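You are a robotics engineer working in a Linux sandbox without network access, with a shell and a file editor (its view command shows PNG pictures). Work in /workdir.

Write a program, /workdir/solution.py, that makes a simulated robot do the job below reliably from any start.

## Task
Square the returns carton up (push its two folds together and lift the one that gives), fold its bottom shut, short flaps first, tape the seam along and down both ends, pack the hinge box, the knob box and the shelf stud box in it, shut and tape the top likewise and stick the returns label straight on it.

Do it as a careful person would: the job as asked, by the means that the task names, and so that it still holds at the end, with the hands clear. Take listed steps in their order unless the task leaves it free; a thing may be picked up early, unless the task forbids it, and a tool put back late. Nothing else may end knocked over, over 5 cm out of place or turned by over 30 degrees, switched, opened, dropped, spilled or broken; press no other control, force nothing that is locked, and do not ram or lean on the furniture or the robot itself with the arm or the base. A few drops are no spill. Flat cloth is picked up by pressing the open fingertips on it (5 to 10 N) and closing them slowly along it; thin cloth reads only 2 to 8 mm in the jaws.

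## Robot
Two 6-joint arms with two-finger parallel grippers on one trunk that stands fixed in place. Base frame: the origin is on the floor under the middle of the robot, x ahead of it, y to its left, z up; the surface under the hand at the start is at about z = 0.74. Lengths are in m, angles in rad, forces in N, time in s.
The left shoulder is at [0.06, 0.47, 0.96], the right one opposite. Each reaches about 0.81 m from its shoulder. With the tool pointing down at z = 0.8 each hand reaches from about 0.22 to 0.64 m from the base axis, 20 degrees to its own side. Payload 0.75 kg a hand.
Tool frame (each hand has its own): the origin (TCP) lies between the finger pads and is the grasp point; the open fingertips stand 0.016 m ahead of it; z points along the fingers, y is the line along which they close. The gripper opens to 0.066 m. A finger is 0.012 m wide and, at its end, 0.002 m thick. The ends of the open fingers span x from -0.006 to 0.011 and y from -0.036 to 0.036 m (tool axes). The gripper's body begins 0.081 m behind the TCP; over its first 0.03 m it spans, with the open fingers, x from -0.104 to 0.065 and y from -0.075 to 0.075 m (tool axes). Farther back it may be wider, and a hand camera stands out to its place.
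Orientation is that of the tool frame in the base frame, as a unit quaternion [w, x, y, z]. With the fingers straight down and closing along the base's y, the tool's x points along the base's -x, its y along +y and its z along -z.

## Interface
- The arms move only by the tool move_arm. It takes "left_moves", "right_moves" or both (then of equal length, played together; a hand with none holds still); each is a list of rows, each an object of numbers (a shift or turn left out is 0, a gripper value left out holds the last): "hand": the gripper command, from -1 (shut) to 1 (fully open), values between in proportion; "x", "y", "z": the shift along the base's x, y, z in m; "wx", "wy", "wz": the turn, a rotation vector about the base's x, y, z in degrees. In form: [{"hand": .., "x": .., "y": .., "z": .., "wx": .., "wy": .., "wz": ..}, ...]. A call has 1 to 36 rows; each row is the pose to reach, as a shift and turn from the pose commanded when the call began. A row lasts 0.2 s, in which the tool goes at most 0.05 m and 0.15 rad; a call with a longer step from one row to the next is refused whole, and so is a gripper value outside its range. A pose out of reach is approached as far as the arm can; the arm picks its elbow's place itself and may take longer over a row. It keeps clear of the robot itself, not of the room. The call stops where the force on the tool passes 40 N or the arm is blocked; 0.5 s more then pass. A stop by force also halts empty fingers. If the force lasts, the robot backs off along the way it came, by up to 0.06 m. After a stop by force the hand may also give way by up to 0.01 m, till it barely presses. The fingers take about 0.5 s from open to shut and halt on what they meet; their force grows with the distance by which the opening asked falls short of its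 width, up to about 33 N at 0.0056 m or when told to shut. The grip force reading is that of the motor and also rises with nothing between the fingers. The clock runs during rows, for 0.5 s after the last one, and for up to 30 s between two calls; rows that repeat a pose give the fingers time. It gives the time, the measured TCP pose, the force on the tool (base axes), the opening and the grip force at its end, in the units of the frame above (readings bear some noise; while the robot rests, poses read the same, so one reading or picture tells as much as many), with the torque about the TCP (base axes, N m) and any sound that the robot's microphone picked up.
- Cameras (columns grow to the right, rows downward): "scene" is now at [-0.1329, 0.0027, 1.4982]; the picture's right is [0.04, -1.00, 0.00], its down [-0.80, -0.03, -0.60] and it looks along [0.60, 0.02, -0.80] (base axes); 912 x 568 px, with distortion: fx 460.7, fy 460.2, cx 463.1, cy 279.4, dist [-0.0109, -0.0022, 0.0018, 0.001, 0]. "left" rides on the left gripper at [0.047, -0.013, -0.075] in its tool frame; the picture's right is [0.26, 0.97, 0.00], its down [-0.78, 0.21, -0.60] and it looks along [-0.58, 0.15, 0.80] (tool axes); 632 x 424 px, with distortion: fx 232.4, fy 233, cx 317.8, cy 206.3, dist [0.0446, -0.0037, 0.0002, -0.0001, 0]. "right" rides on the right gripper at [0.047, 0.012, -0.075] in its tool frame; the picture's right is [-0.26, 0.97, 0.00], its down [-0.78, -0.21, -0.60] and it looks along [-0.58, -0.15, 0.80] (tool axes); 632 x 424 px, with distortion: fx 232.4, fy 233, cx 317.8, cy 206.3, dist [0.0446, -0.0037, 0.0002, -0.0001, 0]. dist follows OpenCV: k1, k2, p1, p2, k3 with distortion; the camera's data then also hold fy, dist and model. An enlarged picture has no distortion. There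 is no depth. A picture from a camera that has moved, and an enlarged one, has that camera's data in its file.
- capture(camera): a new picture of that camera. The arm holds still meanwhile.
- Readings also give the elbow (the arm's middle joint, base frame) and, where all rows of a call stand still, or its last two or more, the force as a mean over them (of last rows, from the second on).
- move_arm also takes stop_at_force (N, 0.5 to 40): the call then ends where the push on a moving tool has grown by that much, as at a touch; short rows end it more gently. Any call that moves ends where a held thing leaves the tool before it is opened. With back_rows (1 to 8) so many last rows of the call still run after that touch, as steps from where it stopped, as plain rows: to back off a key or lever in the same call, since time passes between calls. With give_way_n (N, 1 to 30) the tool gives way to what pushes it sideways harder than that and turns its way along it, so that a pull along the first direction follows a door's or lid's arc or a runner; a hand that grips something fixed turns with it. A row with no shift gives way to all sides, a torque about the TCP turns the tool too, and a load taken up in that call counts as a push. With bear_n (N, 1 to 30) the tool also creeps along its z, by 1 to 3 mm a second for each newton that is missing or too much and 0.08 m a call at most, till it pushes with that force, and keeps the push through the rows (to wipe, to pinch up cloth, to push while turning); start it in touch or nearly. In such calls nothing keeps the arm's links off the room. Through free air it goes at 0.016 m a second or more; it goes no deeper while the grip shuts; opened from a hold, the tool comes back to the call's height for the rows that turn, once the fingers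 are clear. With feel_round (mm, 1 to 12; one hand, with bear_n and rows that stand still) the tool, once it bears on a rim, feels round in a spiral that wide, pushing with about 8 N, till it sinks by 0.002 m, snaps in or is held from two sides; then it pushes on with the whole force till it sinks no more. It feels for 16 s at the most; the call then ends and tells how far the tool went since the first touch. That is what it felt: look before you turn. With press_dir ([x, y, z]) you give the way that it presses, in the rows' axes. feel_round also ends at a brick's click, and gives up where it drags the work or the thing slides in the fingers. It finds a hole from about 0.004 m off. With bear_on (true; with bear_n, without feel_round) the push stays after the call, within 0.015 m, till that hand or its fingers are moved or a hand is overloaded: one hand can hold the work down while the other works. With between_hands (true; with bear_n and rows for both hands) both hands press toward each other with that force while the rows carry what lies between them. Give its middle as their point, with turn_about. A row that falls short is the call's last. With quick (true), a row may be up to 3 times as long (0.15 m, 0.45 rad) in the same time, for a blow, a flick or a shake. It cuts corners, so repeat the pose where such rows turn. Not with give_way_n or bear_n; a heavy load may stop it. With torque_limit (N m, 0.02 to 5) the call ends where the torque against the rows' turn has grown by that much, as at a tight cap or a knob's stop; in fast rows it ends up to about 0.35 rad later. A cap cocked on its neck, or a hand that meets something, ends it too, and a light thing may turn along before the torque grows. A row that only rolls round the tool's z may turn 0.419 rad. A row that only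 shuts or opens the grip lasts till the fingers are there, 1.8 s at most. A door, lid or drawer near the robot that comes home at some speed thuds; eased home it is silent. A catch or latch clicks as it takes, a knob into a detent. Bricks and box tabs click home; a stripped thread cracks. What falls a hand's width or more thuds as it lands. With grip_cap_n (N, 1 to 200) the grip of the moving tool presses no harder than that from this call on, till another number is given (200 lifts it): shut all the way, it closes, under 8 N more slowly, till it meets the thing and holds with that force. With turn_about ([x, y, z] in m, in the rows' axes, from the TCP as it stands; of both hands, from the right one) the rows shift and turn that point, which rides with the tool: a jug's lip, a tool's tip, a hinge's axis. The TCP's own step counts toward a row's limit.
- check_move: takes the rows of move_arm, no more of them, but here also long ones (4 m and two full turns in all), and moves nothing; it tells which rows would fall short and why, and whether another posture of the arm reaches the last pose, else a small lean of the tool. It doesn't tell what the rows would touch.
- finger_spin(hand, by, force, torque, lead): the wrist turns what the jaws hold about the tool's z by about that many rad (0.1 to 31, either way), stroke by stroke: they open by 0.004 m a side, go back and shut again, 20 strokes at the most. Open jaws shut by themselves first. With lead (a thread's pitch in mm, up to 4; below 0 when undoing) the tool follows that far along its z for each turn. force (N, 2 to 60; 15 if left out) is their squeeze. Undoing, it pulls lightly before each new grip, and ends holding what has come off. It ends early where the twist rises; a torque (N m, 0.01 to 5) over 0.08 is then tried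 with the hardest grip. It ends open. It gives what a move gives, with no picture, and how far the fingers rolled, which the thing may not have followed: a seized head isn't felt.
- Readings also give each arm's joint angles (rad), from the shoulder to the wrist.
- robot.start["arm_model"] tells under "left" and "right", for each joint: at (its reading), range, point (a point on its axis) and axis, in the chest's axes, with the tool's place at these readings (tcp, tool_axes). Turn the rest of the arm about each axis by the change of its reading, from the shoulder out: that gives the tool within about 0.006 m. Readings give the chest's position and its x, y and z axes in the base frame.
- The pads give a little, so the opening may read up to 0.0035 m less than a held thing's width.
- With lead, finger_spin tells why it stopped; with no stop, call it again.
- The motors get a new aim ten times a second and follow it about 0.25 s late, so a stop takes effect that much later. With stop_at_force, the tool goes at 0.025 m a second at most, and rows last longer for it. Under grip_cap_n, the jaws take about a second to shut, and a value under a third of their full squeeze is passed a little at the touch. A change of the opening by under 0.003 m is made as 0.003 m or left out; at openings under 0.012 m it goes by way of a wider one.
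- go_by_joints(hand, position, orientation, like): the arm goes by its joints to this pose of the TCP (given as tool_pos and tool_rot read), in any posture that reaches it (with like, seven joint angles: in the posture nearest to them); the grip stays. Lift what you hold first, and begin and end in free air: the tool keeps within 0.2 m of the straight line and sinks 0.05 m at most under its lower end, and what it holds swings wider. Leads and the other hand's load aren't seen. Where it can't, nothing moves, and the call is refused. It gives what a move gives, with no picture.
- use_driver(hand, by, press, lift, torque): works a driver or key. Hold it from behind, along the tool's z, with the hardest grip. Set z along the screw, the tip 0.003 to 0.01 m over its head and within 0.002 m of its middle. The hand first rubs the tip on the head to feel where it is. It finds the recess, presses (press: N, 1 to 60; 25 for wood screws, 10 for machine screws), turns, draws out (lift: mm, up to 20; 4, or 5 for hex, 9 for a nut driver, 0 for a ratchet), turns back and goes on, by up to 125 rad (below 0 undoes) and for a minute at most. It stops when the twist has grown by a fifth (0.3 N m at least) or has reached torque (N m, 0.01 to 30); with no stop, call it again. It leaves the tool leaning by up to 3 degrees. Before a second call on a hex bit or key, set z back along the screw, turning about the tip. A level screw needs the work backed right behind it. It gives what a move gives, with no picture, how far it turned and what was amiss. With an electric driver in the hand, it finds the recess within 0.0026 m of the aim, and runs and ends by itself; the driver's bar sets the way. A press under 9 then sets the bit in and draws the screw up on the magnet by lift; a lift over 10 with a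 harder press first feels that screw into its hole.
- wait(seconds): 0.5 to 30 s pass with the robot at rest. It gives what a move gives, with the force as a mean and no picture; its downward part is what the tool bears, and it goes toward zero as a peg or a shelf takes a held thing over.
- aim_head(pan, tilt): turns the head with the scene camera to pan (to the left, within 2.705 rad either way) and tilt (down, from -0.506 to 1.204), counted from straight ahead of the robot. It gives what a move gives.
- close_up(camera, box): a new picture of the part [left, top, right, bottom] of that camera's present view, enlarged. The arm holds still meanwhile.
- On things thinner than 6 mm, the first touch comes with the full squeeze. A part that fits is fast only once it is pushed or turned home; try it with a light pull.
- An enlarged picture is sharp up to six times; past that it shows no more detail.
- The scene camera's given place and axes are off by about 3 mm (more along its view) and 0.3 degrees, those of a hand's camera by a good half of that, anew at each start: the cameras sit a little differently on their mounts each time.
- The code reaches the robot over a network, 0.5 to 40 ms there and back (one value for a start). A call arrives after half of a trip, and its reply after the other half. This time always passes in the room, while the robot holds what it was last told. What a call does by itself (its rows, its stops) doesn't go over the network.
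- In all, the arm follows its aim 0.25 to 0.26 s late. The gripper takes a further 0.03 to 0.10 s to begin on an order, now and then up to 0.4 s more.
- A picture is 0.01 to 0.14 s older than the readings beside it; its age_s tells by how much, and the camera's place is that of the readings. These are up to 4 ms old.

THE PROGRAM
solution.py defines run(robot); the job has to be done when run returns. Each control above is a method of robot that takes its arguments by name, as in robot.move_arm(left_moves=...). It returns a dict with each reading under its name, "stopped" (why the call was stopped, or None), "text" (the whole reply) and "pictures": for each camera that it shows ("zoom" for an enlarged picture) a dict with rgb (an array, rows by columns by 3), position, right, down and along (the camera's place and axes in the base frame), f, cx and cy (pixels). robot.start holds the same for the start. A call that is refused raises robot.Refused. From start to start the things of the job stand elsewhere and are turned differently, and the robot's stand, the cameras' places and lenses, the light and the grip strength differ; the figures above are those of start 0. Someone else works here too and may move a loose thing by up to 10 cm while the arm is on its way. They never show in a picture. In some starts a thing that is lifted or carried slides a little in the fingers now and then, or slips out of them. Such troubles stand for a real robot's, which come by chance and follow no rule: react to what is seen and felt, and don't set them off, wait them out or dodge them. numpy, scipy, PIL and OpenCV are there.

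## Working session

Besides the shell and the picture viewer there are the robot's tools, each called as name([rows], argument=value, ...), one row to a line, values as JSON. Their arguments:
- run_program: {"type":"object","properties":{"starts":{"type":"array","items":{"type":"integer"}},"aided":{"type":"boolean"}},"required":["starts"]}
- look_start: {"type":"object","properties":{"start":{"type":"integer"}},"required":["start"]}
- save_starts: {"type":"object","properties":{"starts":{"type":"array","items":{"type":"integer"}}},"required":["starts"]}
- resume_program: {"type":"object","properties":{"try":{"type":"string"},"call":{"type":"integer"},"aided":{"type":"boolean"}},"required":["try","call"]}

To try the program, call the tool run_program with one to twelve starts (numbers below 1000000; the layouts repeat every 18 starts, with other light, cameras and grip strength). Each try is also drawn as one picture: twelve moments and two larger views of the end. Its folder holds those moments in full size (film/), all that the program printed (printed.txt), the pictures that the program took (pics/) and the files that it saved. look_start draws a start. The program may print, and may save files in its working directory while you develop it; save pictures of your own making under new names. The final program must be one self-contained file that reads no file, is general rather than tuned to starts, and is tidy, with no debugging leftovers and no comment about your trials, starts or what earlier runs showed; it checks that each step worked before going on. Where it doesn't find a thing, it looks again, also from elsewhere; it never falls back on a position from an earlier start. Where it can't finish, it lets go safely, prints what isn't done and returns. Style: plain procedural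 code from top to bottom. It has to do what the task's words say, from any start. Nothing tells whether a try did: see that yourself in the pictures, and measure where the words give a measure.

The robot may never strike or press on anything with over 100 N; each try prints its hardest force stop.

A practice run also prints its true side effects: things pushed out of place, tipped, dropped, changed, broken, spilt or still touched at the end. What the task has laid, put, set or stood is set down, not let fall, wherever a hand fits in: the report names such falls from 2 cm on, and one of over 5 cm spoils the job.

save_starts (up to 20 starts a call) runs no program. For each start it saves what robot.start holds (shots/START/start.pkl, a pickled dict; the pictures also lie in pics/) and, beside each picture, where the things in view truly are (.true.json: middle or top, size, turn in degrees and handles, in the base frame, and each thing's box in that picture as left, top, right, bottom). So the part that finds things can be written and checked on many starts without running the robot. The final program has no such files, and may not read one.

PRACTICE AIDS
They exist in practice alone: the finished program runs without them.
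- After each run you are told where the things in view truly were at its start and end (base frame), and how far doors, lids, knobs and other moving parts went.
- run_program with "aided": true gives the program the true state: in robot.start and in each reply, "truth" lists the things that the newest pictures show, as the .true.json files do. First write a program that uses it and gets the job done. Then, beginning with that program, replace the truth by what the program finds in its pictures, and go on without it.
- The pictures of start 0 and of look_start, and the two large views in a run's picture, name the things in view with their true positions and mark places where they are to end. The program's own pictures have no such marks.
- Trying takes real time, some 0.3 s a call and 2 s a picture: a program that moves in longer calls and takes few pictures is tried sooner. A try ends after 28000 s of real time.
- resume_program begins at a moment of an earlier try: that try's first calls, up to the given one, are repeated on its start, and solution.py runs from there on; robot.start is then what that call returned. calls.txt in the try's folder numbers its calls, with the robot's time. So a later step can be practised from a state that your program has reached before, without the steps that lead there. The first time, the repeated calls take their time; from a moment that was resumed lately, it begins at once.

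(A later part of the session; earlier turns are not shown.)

```bash
cd /workdir && cat src/f_boxes.py src/g_bottom.py src/z_run.py dev/harness.py b.sh o.sh p.sh
```

```text
# --------------------------------------------------------------- the boxes

def persist(action, *arguments, tries=3):
    """Runs an action that starts from what it sees; after trouble, lets go and runs it anew."""
    for left in range(tries - 1, -1, -1):
        try:
            return action(*arguments)
        except RuntimeError as trouble:
            if not left:
                raise
            print('Trying again, because', trouble)
            let_go()


def require(condition, trouble):
    if not condition:
        raise RuntimeError(trouble)


def box_grasp(hand, name, centre, yaw, blocks, leans=(16,)):
    """The margin, heading and lean of the best grasp on a box."""
    options = [(heading(yaw + back), lean) for lean in leans for back in (0, 180)]
    grip = jaws(BOXES[name][2] + 0.02)
    room, best = easiest(hand, [[on_box(centre, way, lean, above, grip) for above in (0, 0.06)]
                                for way, lean in options], blocks)
    return (room, *options[best])


def take_box(hand, name, way, lean):
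    """Picks a box up, aiming by the hand's own camera."""
    centre, yaw = S[name]
    _, length, width, height = BOXES[name]
    grip_width = jaws(width + 0.02)
    travel(**{hand: on_box(centre, way, lean, 0.06, 1)})
    for above in (0.04, None):
        found = find_box(look(hand), name)
        require(found and np.linalg.norm(found[0] - centre) < 0.035, 'the %s is not under the hand' % name)
        centre, way = found[0], heading(bearing(way) + wrap(found[1] - bearing(way), 180))
        if above:
            move(**{hand: on_box(centre, way, lean, above, 1)})
            settle([hand])
    move(**{hand: [on_box(centre, way, lean, above, grip_width) for above in (0.035, 0)]}, speed=0.08)
    require(lag(hand)[2] > -0.016, 'a finger has landed on the ' + name)
    settle([hand])
    grip([hand], -1, 15)
    require(0.022 < opening(hand) < 0.06, 'the fingers have missed the ' + name)
    p, R, _ = measured(hand)
    S['load'][hand] = (cuboid(centre, turn(Z, bearing(way)), vec(length, width, height)) - p) @ R
    S['busy'][hand] = name
    del S['blocks'][name]
    require(move(**{hand: raised(hand, aim(hand), 0.05)}, speed=0.12), 'the %s has slipped' % name)


def set_down(hand, pose):
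    """Lowers the held box from just above the pose until it stands, and opens the fingers a little."""
    name = S['busy'][hand]
    move(**{hand: shifted(pose, Z * 0.022)}, speed=0.1)
    settle([hand])
    require(opening(hand) > 0.022 and press([hand], -Z, 0.005, 0.04), 'the %s has not come to stand' % name)
    grip([hand], jaws(opening(hand) + 0.012))
    S['busy'][hand], S['load'][hand] = None, ()


def out_of_the_way(name, centre, yaw):
    """Whether a box may stay: clear of the work, and in the left hand's reach for packing."""
    blocks = obstacles(name, 'carton') + [block(*S['packing place'], 0.24, 0.3, 0.92)]
    return (distance(S['work room'], [box_block(name, centre, yaw)]).min() > 0.015
            and box_grasp('left', name, centre, yaw, blocks)[0] > 0.006)


def parking_place(hand, name, lean):
    """Where to put a box, as (middle, heading): out of the way if this hand can do that, else within the left's reach."""
    spots = np.array([(x, y, 0) for x in np.arange(S['near edge'] + 0.06, 0.6, 0.02)
                      for y in np.arange(-0.16, S['left edge'] - 0.06, 0.02)])
    blocks, best = obstacles(name), (0, None)
    room = S['work room'][S['work room'][:, 2] < TABLE + 0.06]
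    beside = np.min(np.linalg.norm(spots[:, None, :2] - room[:, :2], axis=2), axis=1) - 0.06
    for yaw in range(-150, 181, 30):
        way = heading(yaw)
        later = [ease('left', [on_box(0 * Z, s * way, 16, above, 1) for above in (0, 0.06)], blocks, spots) for s in (1, -1)]
        margins = np.min([ease(hand, [on_box(0 * Z, way, lean, above, 1) for above in (0, 0.06)], blocks, spots),
                          np.max(later, axis=0), clearance(np.array(footprint(yaw, 0.06, 0.05)), blocks, spots)], axis=0)
        scores = (np.where(margins > 0.004, 1 + np.minimum(margins, 0.025) + np.minimum(beside, 0.03), 0)
                  - 0.02 * np.linalg.norm(spots - S[name][0] * FLAT, axis=1))
        best = max(best, (scores.max(), (spots[scores.argmax()], way)), key=lambda found: found[0])
    return best[1]


def drag_box(name):
    """Slides a box that no hand can grasp to where one can, with a fingertip on its top."""
    centre, yaw = S[name]
    top, blocks = at_height(centre, TABLE + BOXES[name][3]), obstacles(name)
    body = footprint(yaw, BOXES[name][1] / 2, BOXES[name][2] / 2) + centre * FLAT
    for by in (heading(a) * far for far in (0.03, 0.05, 0.08, 0.11) for a in range(180, 540, 30)):
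        if (clearance(body, blocks, np.outer((0.4, 0.7, 1), by)).min() > 0.003 and centre[0] + by[0] > S['near edge'] + 0.03
                and max(box_grasp(hand, name, centre + by, yaw, blocks, (16, 35, 50))[0] for hand in HANDS) > 0.012):
            for hand, lean in ((hand, lean) for lean in (20, 40, 60) for hand in HANDS):
                way = [dragging(hand, top + shift, lean) for shift in (Z * 0.03, 0 * Z, by)]
                if ease(hand, way, blocks)[0] > 0.003:
                    travel(**{hand: way[0]})
                    require(press([hand], -Z, 0.009), 'the fingertip has missed the ' + name)
                    nudge([hand], by, speed=0.04)
                    nudge([hand], Z * 0.04)
                    return hand
    raise RuntimeError('no hand can get at the ' + name)


def shift_box(name):
    """Moves a box one step toward a place where it may stay."""
    centre, yaw = see_box(name)
    for hand in HANDS:
        room, way, lean = box_grasp(hand, name, centre, yaw, obstacles(name), (16, 35, 50))
        place = room > 0.004 and parking_place(hand, name, lean)
        if place:
            take_box(hand, name, way, lean)
            travel(**{hand: on_box(*place, lean, 0.05, None)}, exact=False)
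            set_down(hand, on_box(*place, lean, 0, None))
            S[name] = at_height(place[0], centre[2]), bearing(place[1])
            S['blocks'][name] = [box_block(name, *S[name])]
            move(**{hand: raised(hand, aim(hand), 0.06)})
            break
    else:
        hand = drag_box(name)
    stand_clear([hand])
    see_box(name)


def clear_boxes():
    """Moves the boxes that are in the way or hard to reach, those first that are easiest to take."""
    for _ in range(8):
        names = [name for name in BOXES if not out_of_the_way(name, *S[name])]
        if not names:
            return
        persist(shift_box, max(names, key=lambda name: box_grasp('left', name, *S[name], obstacles(name), (16, 35, 50))[0]))


# ------------------------------------------------- squaring and the bottom

def drag_flat(goal, goal_yaw):
    """Slides the flat carton with a fingertip of each hand, or of the right alone if the left cannot reach."""
    F, yaw = S['carton']
    blocks, ways = obstacles('carton'), {}
    for hand in HANDS:
        options = [[dragging(hand, F + (goal - F) * k * FLAT - heading(yaw + (goal_yaw - yaw) * k) * along * SIDE[hand]
                             + Z * 0.008, lean) for k in np.linspace(0, 1, 4)]
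                   for lean in (20, 35, 50, 62) for along in (0.11, 0.15, 0.06)]
        room, best = easiest(hand, options, blocks)
        if room > 0.003:
            ways[hand] = options[best]
    if len(ways) < 2:
        hand = 'left' if 'left' in ways else 'right'
        options = [[dragging(hand, F + (goal - F) * k * FLAT + Z * 0.008, lean) for k in (0, 0.8)] for lean in (20, 35, 50, 62)]
        ways = {hand: options[easiest(hand, options, blocks)[1]]}
    travel(**{hand: shifted(way[0], Z * 0.025) for hand, way in ways.items()})
    require(press(list(ways), -Z, 0.011), 'the fingertips have not met the flat carton')
    move(**{hand: [shifted(pose, aim(hand)[0] - way[0][0]) for pose in way[1:]] for hand, way in ways.items()}, speed=0.06)
    nudge(list(ways), Z * 0.05)
    S['carton'] = at_height(goal, TABLE), goal_yaw if len(ways) == 2 else yaw


def place_flat():
    F, yaw = see_flat()
    goal, goal_yaw, best = choose(to_square, (-90, -80, -100), F, obstacles('carton'))
    for _ in range(5):
        if suits(to_square, F, yaw, best) and abs(yaw + 90) < 18:
            return
        drag_flat(goal, goal_yaw)
        F, yaw = see_flat()


def fold_span():
    """How far the fingertips of the two hands are apart."""
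    tips = [p + R @ TIP for p, R, _ in map(measured, HANDS)]
    return np.linalg.norm(tips[0] - tips[1])


def push_folds():
    """Pushes the two folds together and lifts the right one, until the carton opens into a tube."""
    place_flat()
    F, yaw = S['carton']
    u = heading(yaw)
    travel(*[shifted(pose, Z * 0.028) for pose in at_folds(F, yaw, 0.022)])
    require(press(HANDS, -Z, 0.005), 'the fingertips have not met the table')
    move(aim('left', u * 0.028), aim('right', -u * 0.04), speed=0.05)
    move(right=aim('right', Z * 0.085 - u * 0.016), speed=0.06)
    span = fold_span()
    for _ in range(20):
        forces = [vec(*S['reading'][hand + '_contact_force']) for hand in HANDS]
        relief = (forces[0] - u * (forces[0] @ u) - Z * 7) * 0.0003
        if fold_span() < span - 0.01 or not move(aim('left', u * 0.002 + relief), aim('right', Z * 0.001 - u * 0.004),
                                                 speed=0.012):
            break
    move(aim('left', (0.008 - lag('left') @ u) * u), aim('right', (-0.012 - lag('right') @ u) * u), speed=0.05)
    (left, R, _), (right, _, _) = measured('left'), measured('right')
    F = at_height(left + R @ TIP + u * 0.185, TABLE)
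    F += heading(yaw + 90) * ((right - left) @ heading(yaw + 90))
    S['trim']['left'] = S['command']['left'][0] - at_folds(F, yaw, 0)[0][0], S['trim']['left'][1]
    S['trim']['right'] = -u * 0.008, S['trim']['right'][1]
    require(move_both([at_folds(F, yaw, 0, skew) for skew in (42, 55, 70, 80, 88)], speed=0.05), 'the folds do not give')
    move(aim('left', Z * 0.05 - u * 0.04), [at_folds(F, yaw, 0.005, skew)[1] for skew in (70, 55)]
         + [at_folds(F, yaw, 0.04, 45)[1]], speed=0.08)
    S['carton'] = F, yaw
    require(see_lying(48) > 28, 'the carton has stayed flat')


def see_lying(skew):
    return see_carton(lambda x, y, yaw, skew: lying_panels(*(vec(x, y, 0) + heading(yaw) * 0.075 * (cos(skew) - 1))[:2], yaw, skew),
                      TABLE, (skew,), (10,))[0]


def stand_up():
    """Lifts the lying tube by its upper bottom flap and stands it on its top flaps."""
    stand_clear(['left'])
    skew = see_lying(48)
    F, yaw = S['carton']
    O = choose(to_stand, [-90], F, obstacles('carton'))[0] + BOTTOM
    hinge = upper_hinge(F, yaw, skew)
    pinch = on_flap(hinge, yaw, 45, 0.8)
    over_edge = hinge - heading(yaw + 90) * 0.058 + Z * 0.004, pinch[1], 0.8
    travel(right=shifted(over_edge, -0.045 * pinch[1][:, 2] - heading(yaw + 90) * 0.01))
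    move(right=over_edge, speed=0.08)
    move(right=[on_flap(hinge, yaw, 20, -1)[:1] + (pinch[1], -1)] + [gripping(pinch, -1)] * 4, speed=0.04, grip_cap_n=20)
    way = standing_up(O, skew)
    half = (pinch[0] + way[0][0]) / 2 + Z * 0.01, part_turn(pinch[1], way[0][1], 0.5), -1
    require(move(right=[half] + way, speed=0.08), 'the tube has caught on something')
    grip(['right'], 0.3)
    move(right=raised('right', aim('right'), 0.05))
    S['carton'], S['skew'] = (O, -90), skew
    stand_clear(['right'])


def make_square():
    """Pinches both short flaps and bends the walls past square, by as much as they spring back."""
    spring = 54
    skew = see_tube(S['skew'])
    goal, _, best = choose(to_fold_short, [-90], S['carton'][0], obstacles('carton'))
    for _ in range(5):
        O, yaw = S['carton']
        if abs(skew - 90) < 3 and suits(to_fold_short, O, yaw, best):
            return
        pair = short_flap_pinch(O, yaw, skew, 15, 0.6)
        travel(*[shifted(pose, -0.045 * pose[1][:, 2]) for pose in pair])
        move_both([pair], speed=0.08)
        grip(HANDS, -1, 20)
        way = 0 if abs(skew - 90) < 3 else np.sign(90 - skew)
        stages = [(0.005, (skew + 90) / 2), (0.005, 90), (0.005, 90 + way * spring / 2), (0.005, 90 + way * spring),
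                  (0.005, 90 + way * spring / 2), (-0.002, 90)]
        require(move_both([short_flap_pinch(goal + BOTTOM + Z * above, -90, angle, 5, -1) for above, angle in stages],
                          speed=0.1), 'the walls do not give')
        grip(HANDS, 0.3)
        move(*[raised(hand, aim(hand, Y * 0.02 * SIDE[hand]), 0.05) for hand in HANDS])
        S['carton'] = goal + BOTTOM, -90
        stand_clear()
        skew = see_tube(90)
        spring += np.clip(way * (90 - skew), -8, 8)
    require(abs(skew - 90) < 7, 'the carton does not stay square')


def fold_short_bottom():
    O, yaw = S['carton']
    folds = short_bottom_folds(O, yaw)
    travel(*[shifted(pose, Z * 0.04) for pose in folds[0]])
    require(move_both(folds, speed=0.07), 'the short flaps do not give')
    call('wait', seconds=30)
    move_both([folding(O, heading(yaw), 0.11, *stage) for stage in ((100, 0.04, 38), (70, 0.045, 38), (35, 0.06, 38),
                                                                    (-10, 0.08, 38), (-40, 0.1, 38))], speed=0.1)
    S['flaps'] = 0, 90


def stroke(by, over, goal):
    """Squeezes the carton between two fingertips, slides it to over, turns it there and slides it to goal."""
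    O, yaw = S['carton']
    shut = min(S['flaps']) >= 90
    normal = max((yaw + 90 * k for k in range(-8, 9) if 35 < yaw + 90 * k < 145),
                 key=lambda a: abs(np.clip(a + by, min(a, 42), max(a, 138)) - a) - 0.01 * abs(a - 90))
    part = np.clip(normal + by, min(normal, 42), max(normal, 138)) - normal
    goal = goal if abs(part - by) < 1 else over
    squeeze = -0.009 if shut else -0.006
    stages = ([(O, 0, squeeze)] + [(over, part * k, squeeze) for k in np.linspace(0, 1, 2 + int(abs(part) / 12))]
              + [(goal, part, squeeze), (goal, part, 0.025)])
    travel(*turning(O, yaw, normal, 0.022, shut))
    require(move_both([turning(at_height(place, O[2]), yaw + a, normal + a, gap, shut) for place, a, gap in stages],
                      speed=0.08), 'the carton does not slide')
    S['carton'] = at_height(goal, O[2]), yaw + part


def arrange(needs, yaws, extra=0):
    """Slides and turns the standing carton until it suits a step; extra turns it end for end on the way."""
    O, yaw = see_standing()
    blocks = obstacles('carton')
    over = choose(to_turn(O[2], min(S['flaps']) >= 90), [0], O, blocks)[0]
    goal, goal_yaw, best = choose(needs, yaws, O, blocks)
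    goal_yaw += extra + 180 * np.floor((yaw - goal_yaw + 100) / 180)
    for _ in range(8):
        if abs(goal_yaw - yaw) < (25 if len(yaws) > 1 else 6) and suits(needs, O, wrap(yaw, 180), best):
            break
        stroke(goal_yaw - yaw, over if abs(goal_yaw - yaw) > 30 else (O + goal) / 2, goal)
        O, yaw = see_standing()
    require(abs(goal_yaw - yaw) < 30, 'the carton does not turn')
    S['carton'] = O, wrap(yaw, 180)
    return S['carton']


def hold_seam():
    """With both long flaps under the hands, the left takes them over and the right leaves."""
    O, yaw = S['carton']
    move(left=[on_lid(O, yaw, -0.03, 0.025, 0.003, 'left', 1), holding_seam(O, yaw, 0.007), holding_seam(O, yaw, -0.014)],
         right=aim('right', heading(yaw) * 0.03), speed=0.05)
    move(right=aim('right', Z * 0.06 - heading(yaw + 90) * 0.05))
    S['flaps'], S['busy']['left'] = (90, 90), 'seam'


def fold_long_bottom():
    O, yaw = arrange(to_shut_bottom, SEAM_YAWS)
    folds = long_bottom_folds(O, yaw)
    travel(*folds[0])
    move_both(folds[:4], speed=0.06)
    require(max(lag(hand) @ heading(yaw - 90 * SIDE[hand]) for hand in HANDS) < 0.016, 'the long flaps jam')
    require(move_both(folds[4:], speed=0.06), 'the long flaps jam')
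    hold_seam()
    see_standing()


def let_go():
    for hand in HANDS:
        move(**{hand: [aim(hand, grip=1)] * 3 + [raised(hand, aim(hand), 0.06)]})
        S['busy'][hand], S['load'][hand] = None, ()
    stand_clear()


def run(robot):
    start_up(robot)


# ---- development harness ----
import pickle as _pk, base64 as _b64, zlib as _zl, time as _tm, traceback as _tb
np.set_printoptions(precision=3, suppress=True, linewidth=200)
T = {}; _LOG = {}; _PICS = []; V = {'n': _BASE, 'verbose': 0, 'keep': 0}
class _Spy:
    def __init__(s, robot): s._r = robot; s.start = robot.start; s.Refused = robot.Refused
    def __getattr__(s, name):
        f = getattr(s._r, name)
        def g(**kw):
            r = f(**kw); V['n'] += 1; V['last'] = r
            if 'truth' in r: T.clear(); T.update({t['name']: t for t in r['truth']}); V.setdefault('all', {}).update(T)
            if name in ('capture', 'close_up') and V['keep']:
                _PICS.append((V['n'], list(r['pictures'].values())[0], dict(T), {k: v for k, v in S.items() if k in ('carton', 'flaps', 'wood', 'gun in hand', 'command', 'trim', 'near edge', 'left edge')}, {k: v for k, v in S['reading'].items() if k not in ('pictures', 'truth')}))
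            if r.get('sound') and 'none' not in str(r['sound']).lower(): print('   SOUND #%d' % V['n'], r['sound'])
            if name == 'move_arm':
                if r['stopped']: print('   STOP #%d' % V['n'], r['stopped'])
                for line in r['text'].split('\n'):
                    if 'short by' in line: print('   SHORT #%d' % V['n'], line[:260])
                if V['verbose']: S['reading'] = r; V['show'] = 1
            return r
        return g
def hands(tag=''):
    r = S['reading']; s = '   %s #%d' % (tag, V['n'])
    for h in HANDS: s += ' %s%s lag%s F%s o%.0f' % (h[0], measured(h)[0], np.round(lag(h) * 1000).astype(int), np.round(r[h + '_contact_force']).astype(int), opening(h) * 1000)
    print(s)
def true_carton():
    c = T.get('returns carton'); w = [(k, T['returns carton %s wall' % k]) for k in ('left', 'right', 'back') if 'returns carton %s wall' % k in T]
    if not c or not w: return None
    th = 180 - w[0][1]['now'] if w[0][0] == 'back' else w[0][1]['now']
    u = heading(c['yaw']); t = unit(-vec(*w[0][1]['axis'])); u = unit(u - t * (u @ t)); n = np.cross(u, t)
    return vec(*c['centre']) + 0.00175 * n + 0.075 * (cos(th) * u + sin(th) * n), bearing(u), t, th
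def cs():
    c = true_carton()
    if not c: return 'no carton truth'
    s = 'O%s y%.1f t%s th%.1f ' % (c[0], c[1], np.round(c[2], 1), c[3])
    for k, f in sorted(T.items()):
        if 'flap' in k and abs(f['now']) > 3: s += '%s=%.0f ' % (''.join(w[0] for w in k.split()[2:4]), f['now'])
    return s
def mark(tag=''):
    d = {k: v for k, v in S.items() if k != 'robot' and not k.endswith(' view')}
    d['reading'] = {k: v for k, v in S['reading'].items() if k not in ('pictures', 'truth')}
    if 'scene view' in S: d['scene view'] = {k: (v.shape if k == 'rgb' else v) for k, v in S['scene view'].items() if k == 'rgb' or np.size(v) < 10}
    _LOG[V['n']] = _pk.dumps(d); print('MARK %d %s t=%.0f real=%.0f %s' % (V['n'], tag, S['reading']['t'], _tm.time() - V['t0'], cs()))
def _after(name, report):
    if name not in globals(): return
    f = globals()[name]
    def g(*a, **k):
        r = f(*a, **k)
        try: report(r, *a, **k)
        except Exception as e: print('   (monitor %s: %r)' % (name, e))
        return r
    g.__name__ = name; globals()[name] = g
def _err(name, c, yaw, off=0):
    t = T.get(name)
    return '%s %.0f' % (c[:2], yaw) + (' err %s %.1f' % (np.round((c[:2] - t['centre'][:2]) * 1000), wrap(yaw - t['yaw'] - off, 180)) if t else ' no truth')
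def _carton_report(r, *a, **k):
    c = true_carton(); O, yaw = S['carton']
    print('   carton #%d %s %.1f %s m%.2f' % (V['n'], O[:2], yaw, np.round(r), V.get('match', 0)), 'err %s %.1f' % (np.round((O - c[0])[:2] * 1000), wrap(yaw - c[1], 180)) if c else '', cs().split(']')[-1])
def _move_report(r, *a, **k):
    if V.pop('show', 0): hands(cs().split(']')[-1] if V['verbose'] > 1 else '')
    for h in HANDS:
        q = S['reading'][h + '_joint angles']
        if (q[5] < -0.05) != V.get('back' + h, False): V['back' + h] = q[5] < -0.05; print('   wrist', h, 'bent back' if q[5] < -0.05 else 'usual', '#%d' % V['n'])
_after('move', _move_report)
_after('find_carton', lambda r, *a, **k: V.update(match=r[1]))
_after('see_carton', _carton_report)
_after('see_box', lambda r, name: print('   %s #%d' % (name, V['n']), _err(name, *r)))
_after('see_label', lambda r: print('   label', _err('returns label', *r, 90)))
_after('see_gun', lambda r: print('   gun', _err('blue tape gun', vec(*r[:2]), r[2]), r[3]))
_after('choose', lambda r, needs, *a: V.get('quiet') or print('   choose', needs.__qualname__.split('.')[0], r[0][:2], r[1], '%.0f' % (r[2] * 1000)))
_after('take_box', lambda r, hand, name, way, lean: (hands('took %s %.0f %d' % (name, bearing(way), lean)), name in T and print('      box-tip', np.round(measured(hand)[1].T @ (T[name]['centre'] - measured(hand)[0] - measured(hand)[1] @ TIP) * 1000), T[name]['tilt'])))
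_plan = plan_work
def plan_work(): V['quiet'] = 1; _plan(); V['quiet'] = 0
for _n in _TRACE.split(): _after(_n, lambda r, *a, _n=_n, **k: mark(_n))
def blank(): call('close_up', camera='scene', box=[0, 0, 64, 40])
def peek(size=0.4, point=None): look_close(S['carton'][0] + Z * 0.03 if point is None else point, size)
_run = run
def run(robot):
    spy = _Spy(robot); V['t0'] = _tm.time()
    try:
        if not _STATE and not _PLAN: return _run(spy)
        if _STATE:
            S.update(_pk.loads(_zl.decompress(_b64.b64decode(_STATE)))); S['robot'] = spy
            S['scene view']['rgb'] = np.zeros(S['scene view']['rgb'], np.uint8)
        else: start_up(spy)
        exec(_PLAN, globals())
    except Exception: print(''.join(_tb.format_exc().splitlines(True)[-9:])); hands('at error'); mark('error')
    finally:
        _pk.dump(_LOG, open('states.pkl', 'wb'))
        if _PICS: _pk.dump(_PICS, open('pics.pkl', 'wb'))
        blank()
#!/bin/bash
# b.sh [-r rundir call] 'plan code'  : dev build (src + harness);  b.sh final : the real program
cd /workdir
if [ "$1" = "final" ]; then cat src/*.py > solution.py; python3 -m py_compile solution.py && echo built final; exit; fi
python3 - "$@" <<'P'
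import sys,pickle,base64,zlib,glob
a=sys.argv[1:]; B=0; ST=''
if a and a[0]=='-r':
    B=int(a[2]); ST=base64.b64encode(zlib.compress(pickle.load(open(glob.glob('runs/%s*'%a[1])[0]+'/states.pkl','rb'))[B])).decode(); a=a[3:]
trace='survey shift_box drag_flat push_folds stand_up make_square fold_short_bottom arrange fold_long_bottom take_gun tape_wall tape_top put_gun_back tape_seam turn_over spread_flaps pack_box fold_short_top fold_long_top take_label stick_label'
src=''.join(open(f).read() for f in sorted(glob.glob('src/*.py')))
open('solution.py','w').write(src+'\n_BASE = %d; _STATE = %r; _PLAN = %r; _TRACE = %r\n'%(B,ST,a[0] if a else '',trace)+open('dev/harness.py').read())
P
python3 -c "exec(open('solution.py').read())" && python3 tools/names.py && echo built
#!/bin/bash
# o.sh [n] : printed.txt of the newest run(s)
cd /workdir; r=$(ls runs | tail -1 | cut -d_ -f1); for d in runs/${1:-$r}_*; do echo "== $d"; grep -vE "${SKIP:-^$}" $d/printed.txt | cut -c1-${W:-190} | tail -${N:-70}; done
#!/bin/bash
# p.sh cols width [first last] [rundir] : montage of the program's pictures of the newest run
cd /workdir; d=${5:-$(tools/last.sh)}
f=$(ls $d/pics/*.png | grep -v '/000_' | grep -E "${PAT:-.}" | sed -n "${3:-1},${4:-99}p")
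python3 tools/mont.py m.png $1 $2 $f
```

```bash
cd /workdir && N=60 ./o.sh 071; cat runs/071_start0/calls.txt | sed -n 148,160p | cut -c1-260; cat dev/glib.py dev/clib.py
```

```text
== runs/071_start0
   carton #99 [ 0.374 -0.214] -89.5 [] m0.95  no carton truth
   choose to_square [ 0.37 -0.21] -90 36
    th2.0  #100 l[0.368 0.01  0.779] lag[ 5 -5  1] F[-2  3  2] o66 r[ 0.375 -0.431  0.791] lag[ 1  2 -9] F[ 0 -1  2] o66
    th2.0  #101 l[0.374 0.005 0.779] lag[ 3 -6  1] F[-2  3  2] o66 r[ 0.375 -0.429  0.781] lag[ 1  2 -9] F[1 0 1] o66
    th2.0  #102 l[0.374 0.005 0.771] lag[ 3 -6  1] F[-2  3  2] o66 r[ 0.375 -0.429  0.773] lag[ 2  2 -8] F[ 0 -1  2] o66
    th2.0  #103 l[0.375 0.004 0.764] lag[ 2 -5  2] F[-1  4  2] o66 r[ 0.374 -0.428  0.766] lag[ 3  1 -8] F[ 0 -1  2] o66
    th2.0  #104 l[0.374 0.005 0.758] lag[ 3 -6  2] F[-2  3  2] o66 r[ 0.374 -0.428  0.76 ] lag[ 3  0 -8] F[0 0 1] o66
    th2.0  #105 l[0.376 0.003 0.758] lag[ 1 -4 -4] F[-4  8  9] o66 r[ 0.374 -0.428  0.759] lag[  3   1 -12] F[-7 -3 16] o65
    th2.0  #106 l[ 0.391 -0.016  0.758] lag[-14 -13  -4] F[-1  6  6] o66 r[ 0.384 -0.415  0.758] lag[ -8  28 -12] F[ -8 -20  24] o65
    th2.1  #107 l[ 0.39  -0.016  0.758] lag[-13 -13  -4] F[-3 16 15] o66 r[ 0.379 -0.401  0.831] lag[-3 29  1] F[ -1 -17   0] o66
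    th2.1  #108 l[ 0.391 -0.016  0.759] lag[-14 -15  -2] F[-3 15 14] o66 r[ 0.38  -0.4    0.832] lag[-3 32  0] F[  0 -21   2] o66
    th32.2  #109 l[ 0.391 -0.016  0.759] lag[-16 -17  -1] F[-6 18 13] o66 r[ 0.38  -0.386  0.836] lag[-3 23 -2] F[  0 -13   4] o66
    th32.6  #110 l[ 0.389 -0.014  0.759] lag[-14 -10   0] F[5 2 5] o66 r[ 0.378 -0.386  0.837] lag[-2 11 -3] F[ 1 -7  1] o66
    th95.8  #111 l[ 0.383 -0.017  0.759] lag[-7 -7 -1] F[1 2 2] o66 r[ 0.377 -0.261  0.903] lag[ 1  5 -4] F[-1 -2  2] o66
    th35.2  #112 l[0.373 0.018 0.797] lag[ 2 -1 11] F[ 2 -4 -2] o66 r[ 0.375 -0.391  0.865] lag[ 4 -2 -6] F[-2  1  1] o66
   carton #113 [ 0.374 -0.182] -87.2 [37.] m0.97 err [ -0. -19.] -0.0  th35.2 
MARK 113 push_folds t=145 real=24 O[ 0.374 -0.163  0.787] y-87.1 t[ 1.  0. -0.] th35.2 
   carton #115 [ 0.374 -0.182] -87.2 [37.] m0.97 err [ -0. -19.] -0.1  th35.2 
   choose to_stand [ 0.37 -0.18] -90 40
   SHORT #121 right hand out of reach, approached as far as the arm can: row 1 (row 1: the arm can't take that pose from this posture; short by 0.0 m and 0.07 rad)
MARK 123 stand_up t=172 real=47 O[ 0.342 -0.159  0.866] y-80.0 t[-0. -0. -1.] th33.7 
   carton #124 [ 0.345 -0.165] -80.1 [35.  1.  1.  0. -1.] m0.99 err [ 3. -6.] -0.1  th33.7 
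   choose to_fold_short [ 0.36 -0.09] -90 25
   carton #134 [ 0.348 -0.091] -88.9 [81.  4.  1. -0.  0.] m0.99  no carton truth
   carton #144 [ 0.356 -0.085] -90.3 [89.  2.  1.  1. -3.] m0.98  no carton truth
MARK 144 make_square t=218 real=95 no carton truth
MARK 150 fold_short_bottom t=262 real=136 O[ 0.354 -0.078  0.866] y-90.0 t[-0. -0. -1.] th87.4 lb=92 rb=89 
   carton #151 [ 0.356 -0.08 ] -92.0 [ 2.  1. 91. 91.] m0.97 err [ 2. -2.] -2.0  th87.4 lb=92 rb=89 
   choose to_turn [ 0.39 -0.06] 0 28
   choose to_shut_bottom [ 0.38 -0.08] -10 30
   carton #156 [ 0.412 -0.053] -41.0 [ 1.  1. 89. 91.] m0.94 err [ 4. -4.] 0.0  th87.4 lb=92 rb=89 
   STOP #157 stopped in row 12 (right hand): the force on the tool passed its limit at 44 N (the readings are from after the stop); the commanded pose is now the measured one
  File "solution.py", line 1403, in arrange
    stroke(goal_yaw - yaw, over if abs(goal_yaw - yaw) > 30 else (O + goal) / 2, goal)
    ~~~~~~^^^^^^^^^^^^^^^^^^^^^^^^^^^^^^^^^^^^^^^^^^^^^^^^^^^^^^^^^^^^^^^^^^^^^^^^^^^^
  File "solution.py", line 1387, in stroke
    travel(*turning(O, yaw, normal, 0.022, shut))
    ~~~~~~^^^^^^^^^^^^^^^^^^^^^^^^^^^^^^^^^^^^^^^
  File "solution.py", line 349, in travel
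    raise RuntimeError('an arm was stopped on its way')
RuntimeError: an arm was stopped on its way
   at error #157 l[0.457 0.016 1.022] lag[0 0 0] F[ 4 -4  1] o0 r[ 0.359 -0.123  0.996] lag[0 0 0] F[-1 -1 -2] o0
MARK 157 error t=274 real=152 O[ 0.387 -0.056  0.866] y-44.0 t[-0. -0. -1.] th87.4 fb=43 ft=5 lb=92 rb=84 
148 228.3 s move_arm
149 258.9 s wait
150 262.0 s move_arm
151 262.0 s close_up
152 264.5 s move_arm
153 265.2 s move_arm
154 266.0 s move_arm
155 270.1 s move_arm
156 270.1 s close_up
157 273.8 s move_arm
158 273.8 s close_up
from scipy.optimize import least_squares
GA=-0.046
ROLLER=A(0.1415,-0.0505,0)
def gun_true():
    g=truth('blue tape gun'); c=np.array(g['centre']); d=c-np.array(g['handles'][0]); p,Rt=pose('right')
    R0=Rt@S.get('G0',DOWN)
    def f(v):
        R=Rot.from_rotvec(v).as_matrix()@R0
        return np.r_[(R@A(0.093,0.0175,0)-d)/0.0007,(np.degrees(np.arccos(R[2,2]))-g['tilt'])/0.4,((np.degrees(np.arctan2(R[1,0],R[0,0]))-g['yaw']+180)%360-180)/0.4*np.hypot(R[0,0],R[1,0]),v*2]
    R=Rot.from_rotvec(least_squares(f,A(.01,.01,.01)).x).as_matrix()@R0
    return c+R@ROLLER,R
def learn_grip():
    P,R=gun_true(); p,Rt=pose('right'); S['grip']=(Rt.T@(P-p),Rt.T@R)
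def gun_rot(tilt,h=X):
    t=np.radians(tilt); a=h*np.cos(t)-Z*np.sin(t); b=h*np.sin(t)+Z*np.cos(t)
    return np.column_stack([a,b,np.cross(a,b)])
def gun_at(P,R,g=None):
    o,Rg=S['grip']; Rt=R@Rg.T
    return (np.asarray(P,float)-Rt@o,Rt,g)
def gun(P,tilt,h=X,g=None): return gun_at(P,gun_rot(tilt,h),g)
def gt(tag=''):
    if truth('blue tape gun'):
        p,Rt=pose('right'); P,R=gun_true()
        print(tag,'#%d'%callno(),'roller',np.round(P,3),'tilt %.0f side %.0f head %.0f'%(np.degrees(np.arctan2(-R[2,0],R[2,1])),np.degrees(np.arcsin(R[2,2])),np.degrees(np.arctan2(R[0,2],-R[1,2]))),'slip',np.round(np.degrees(Rot.from_matrix(Rt.T@R@S.get('G0',DOWN).T).as_rotvec())), 'F',S['r']['right_contact_force'],S['r']['right_opening'],S['r'].get('sound',''))
    for n,t in truth().items():
        if 'tape' in n and 'gun' not in n: print(t)
def pick_gun(lean=30,ga=-0.036,z=0.746):
    g=truth('blue tape gun'); c=np.array(g['centre']); Rg=rot(Z,g['yaw']); P=c+Rg@A(ga,-0.0175,0); P[2]=z; R=Rg@ori(X,lean); S['G0']=R.T@Rg
    reach(right=tip(P+Z*0.06,R,0.4,A(0.002,0,0.016))); move(right=rel('right',-Z*0.06),v=0.06); brief('at')
    move(right=[(None,None,-1)]*7,grip_cap_n=S.get('gcap',200)); gt('grip'); learn_grip(); print(S['r']['right_grip_force'])
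    Q=A(0,-0.010,-0.029); Q0=c+Rg@(ROLLER+Q); R1=gun_rot(40,rot(Z,-30)@X); rv=Rot.from_matrix(R1@Rg.T).as_rotvec(); pts=[]
    for s in np.linspace(0.1,0.7,7):
        R=Rot.from_rotvec(rv*s).as_matrix()@Rg; pts.append(gun_at(Q0-R@Q+Z*0.004,R))
    move(right=pts,w=0.4); gt('rolled')
    move(right=gun_at(Q0+A(-0.05,0.03,0.1),R1),w=0.4); gt('up')
def rp(tag=''):
    P,R=gun_true(); O,u,n,t,T=carton(); p,Rt=pose('right')
    print(tag,'u %.3f n %.3f z %.3f tilt %.0f'%((P-O)@u,(P-O)@n,P[2],np.degrees(np.arctan2(-R[2,0],R[2,1]))),S['r']['right_contact_force'],np.round((p-S['cmd']['right'][0])*1000),'slip',np.round(np.degrees(Rot.from_matrix(Rt.T@R@S.get('G0',DOWN).T).as_rotvec())),S['r']['right_opening'],np.round(O[:2],3),S['r'].get('sound',''))
def put_gun(c,yaw):
    Rg=rot(Z,yaw); Q=A(0,-0.010,-0.029); Q0=c+Rg@(ROLLER+Q); R1=gun_rot(40,rot(Z,-30)@X); rv=Rot.from_matrix(R1@Rg.T).as_rotvec(); pts=[]
    move(right=gun_at(Q0+A(-0.05,0.03,0.1),R1),w=0.5); look_truth(); learn_grip(); gt('over')
    for s in np.linspace(0.7,0.0,8):
        R=Rot.from_rotvec(rv*s).as_matrix()@Rg; pts.append(gun_at(Q0-R@Q+Z*0.006,R))
    move(right=pts[:1],v=0.08,w=0.4); gt('nose'); move(right=pts[1:],w=0.4); gt('down')
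    move(right=[(None,None,0.3)]*3); gt('open'); move(right=rel('right',Z*0.1)); print(truth('blue tape gun'),S['r'].get('sound'))
def wall_normal():
    O,u,n,t,T=carton(); e=np.cos(np.radians(T))*u+np.sin(np.radians(T))*n; h=unit(np.cross(e,Z)); return h*np.sign(h[0])
def wp(tag,h):
    P,R=gun_true(); O,u,n=upright(); p,Rt=pose('right')
    print(tag,'u %.3f n %.3f z %.3f tilt %.0f skew %.1f side %.1f'%((P-O)@u,(P-O)@n,P[2],np.degrees(np.arctan2(-R[2,0],R[2,1])),np.degrees(np.arcsin(R[:,2]@h)),np.degrees(np.arcsin(R[2,2]))),S['r']['right_contact_force'],np.round((p-S['cmd']['right'][0])*1000),S['r']['right_opening'],np.round(O[:2],3))
def carton():
    """centre, u (left to right), n (front to back), t (to top), theta"""
    d=truth(); c=d['returns carton']; a=np.radians(c['yaw']); u=A(np.cos(a),np.sin(a),0)
    w=[d[k] for k in ('returns carton left wall','returns carton back wall','returns carton right wall') if k in d]
    t=unit(-np.array(w[0]['axis'])); u=unit(u-t*(u@t)); n=np.cross(u,t); T=np.radians(th())
    O=np.array(c['centre'])+0.00175*n+0.075*(np.cos(T)*u+np.sin(T)*n)
    return O,u,n,t,th()
def cs(tag=''):
    O,u,n,t,T=carton(); s='%s #%d O%s u%.0f t%s th%.1f '%(tag,callno(),np.round(O,3),np.degrees(np.arctan2(u[1],u[0])),np.round(t,2),T)
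    for k,f in sorted(truth().items()):
        if 'flap' in k and abs(f['now'])>1.5: s+='%s=%.0f '%(''.join(w[0] for w in k.split()[2:4]),f['now'])
    print(s,'FL',np.round(S['r']['left_contact_force']).astype(int),'FR',np.round(S['r']['right_contact_force']).astype(int),S['r'].get('sound',''))
def side_hand(d,m,beta):
    b=np.radians(beta); return framex(d*np.cos(b)-m*np.sin(b),-(m*np.cos(b)+d*np.sin(b)))
CORNER=A(-0.004,0,0.016)
def pair(C,u,rho,beta,gap,g=None):
    f=np.cross(Z,u); m=Z*np.cos(np.radians(rho))+f*np.sin(np.radians(rho))
    return tip(C-u*(0.1135+gap),side_hand(u,m,beta),g,CORNER),tip(C+u*(0.1135+gap),side_hand(-u,m,beta),g,CORNER)
def both(pts,**kw): return move(left=[p[0] for p in pts],right=[p[1] for p in pts],**kw)
def hd(deg): return A(np.cos(np.radians(deg)),np.sin(np.radians(deg)),0)
def pinch_pair(O,u,T,lean,g=None,up=0.0,sgn=1):
    """standing carton; T = wall angle; sgn=+1 bottom up"""
    n=np.cross(Z,u)*sgn; e=np.cos(np.radians(T))*u+np.sin(np.radians(T))*n; k=np.cross(e,Z)*sgn; out=[]
    for s in (-1,1):
        l=np.radians(lean); f=Z*np.cos(l)+k*s*np.sin(l)
        out.append((O+u*s*0.1115+Z*(0.048+up)+f*0.057,framex(-f,-e*sgn),g))
    return out
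def short_pair(O,u,ang,r,beta=52):
    a=np.radians(ang); out=[]
    for s in (-1,1):
        H=O+Z*0.048+u*s*0.11; d=-u*s
        P=H+r*(d*np.sin(a)+Z*np.cos(a))+0.0035*(-d*np.cos(a)+Z*np.sin(a))
        k=np.clip((ang-30)/50,0,1)
        out.append(tip(P,side_hand(d,Z,beta),-1,A(-0.006+0.017*k,0,0.016)))
    return out
def flap_pair(O,d,half,ang,r,lean=38,g=1,top=0.048):
    """d: direction from the left flap to the right flap"""
    a=np.radians(ang); out=[]
    for s in (-1,1):
        H=O+Z*top+d*s*half; e=-d*s
        P=H+r*(e*np.sin(a)+Z*np.cos(a))+0.0035*(-e*np.cos(a)+Z*np.sin(a))
        k=np.clip((ang-30)/50,0,1)
        out.append(tip(P,ori(e,lean),g,A(-0.006+0.017*k,0,0.016)))
    return out
def spin_pair(O,az,gap,z,k,lean=50):
    u=hd(az); n=np.cross(Z,u); c=A(O[0],O[1],z); w=0.0785+gap
    return tip(c-u*0.085+n*w,ori(hd(-108+18*k),lean),-1),tip(c+u*0.085-n*w,ori(hd(65+25*k),lean),-1)
def spread_pair(O,n,off,z,lean):
    return tip(A(O[0],O[1],z)+n*off,ori(-n,lean),1),tip(A(O[0],O[1],z)-n*off,ori(n,lean),1)
def upright():
    O,u,n,t,T=carton(); u=u*np.sign(u[0]); return O,u,np.cross(Z,u)
def pinch_rot(d,p,sg):
    p=np.radians(p); return frame(d*np.cos(p)-Z*np.sin(p),sg*(d*np.sin(p)+Z*np.cos(p)))
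def lb(tag=''):
    b=truth('returns label'); r=S['r']
    print(tag,'#%d'%callno(),b and (b['centre'],b['yaw'],b['tilt'],b['foot_top_z']),np.round(pose('left')[0],3),r['left_contact_force'],r['left_opening'],r.get('sound',''))
```

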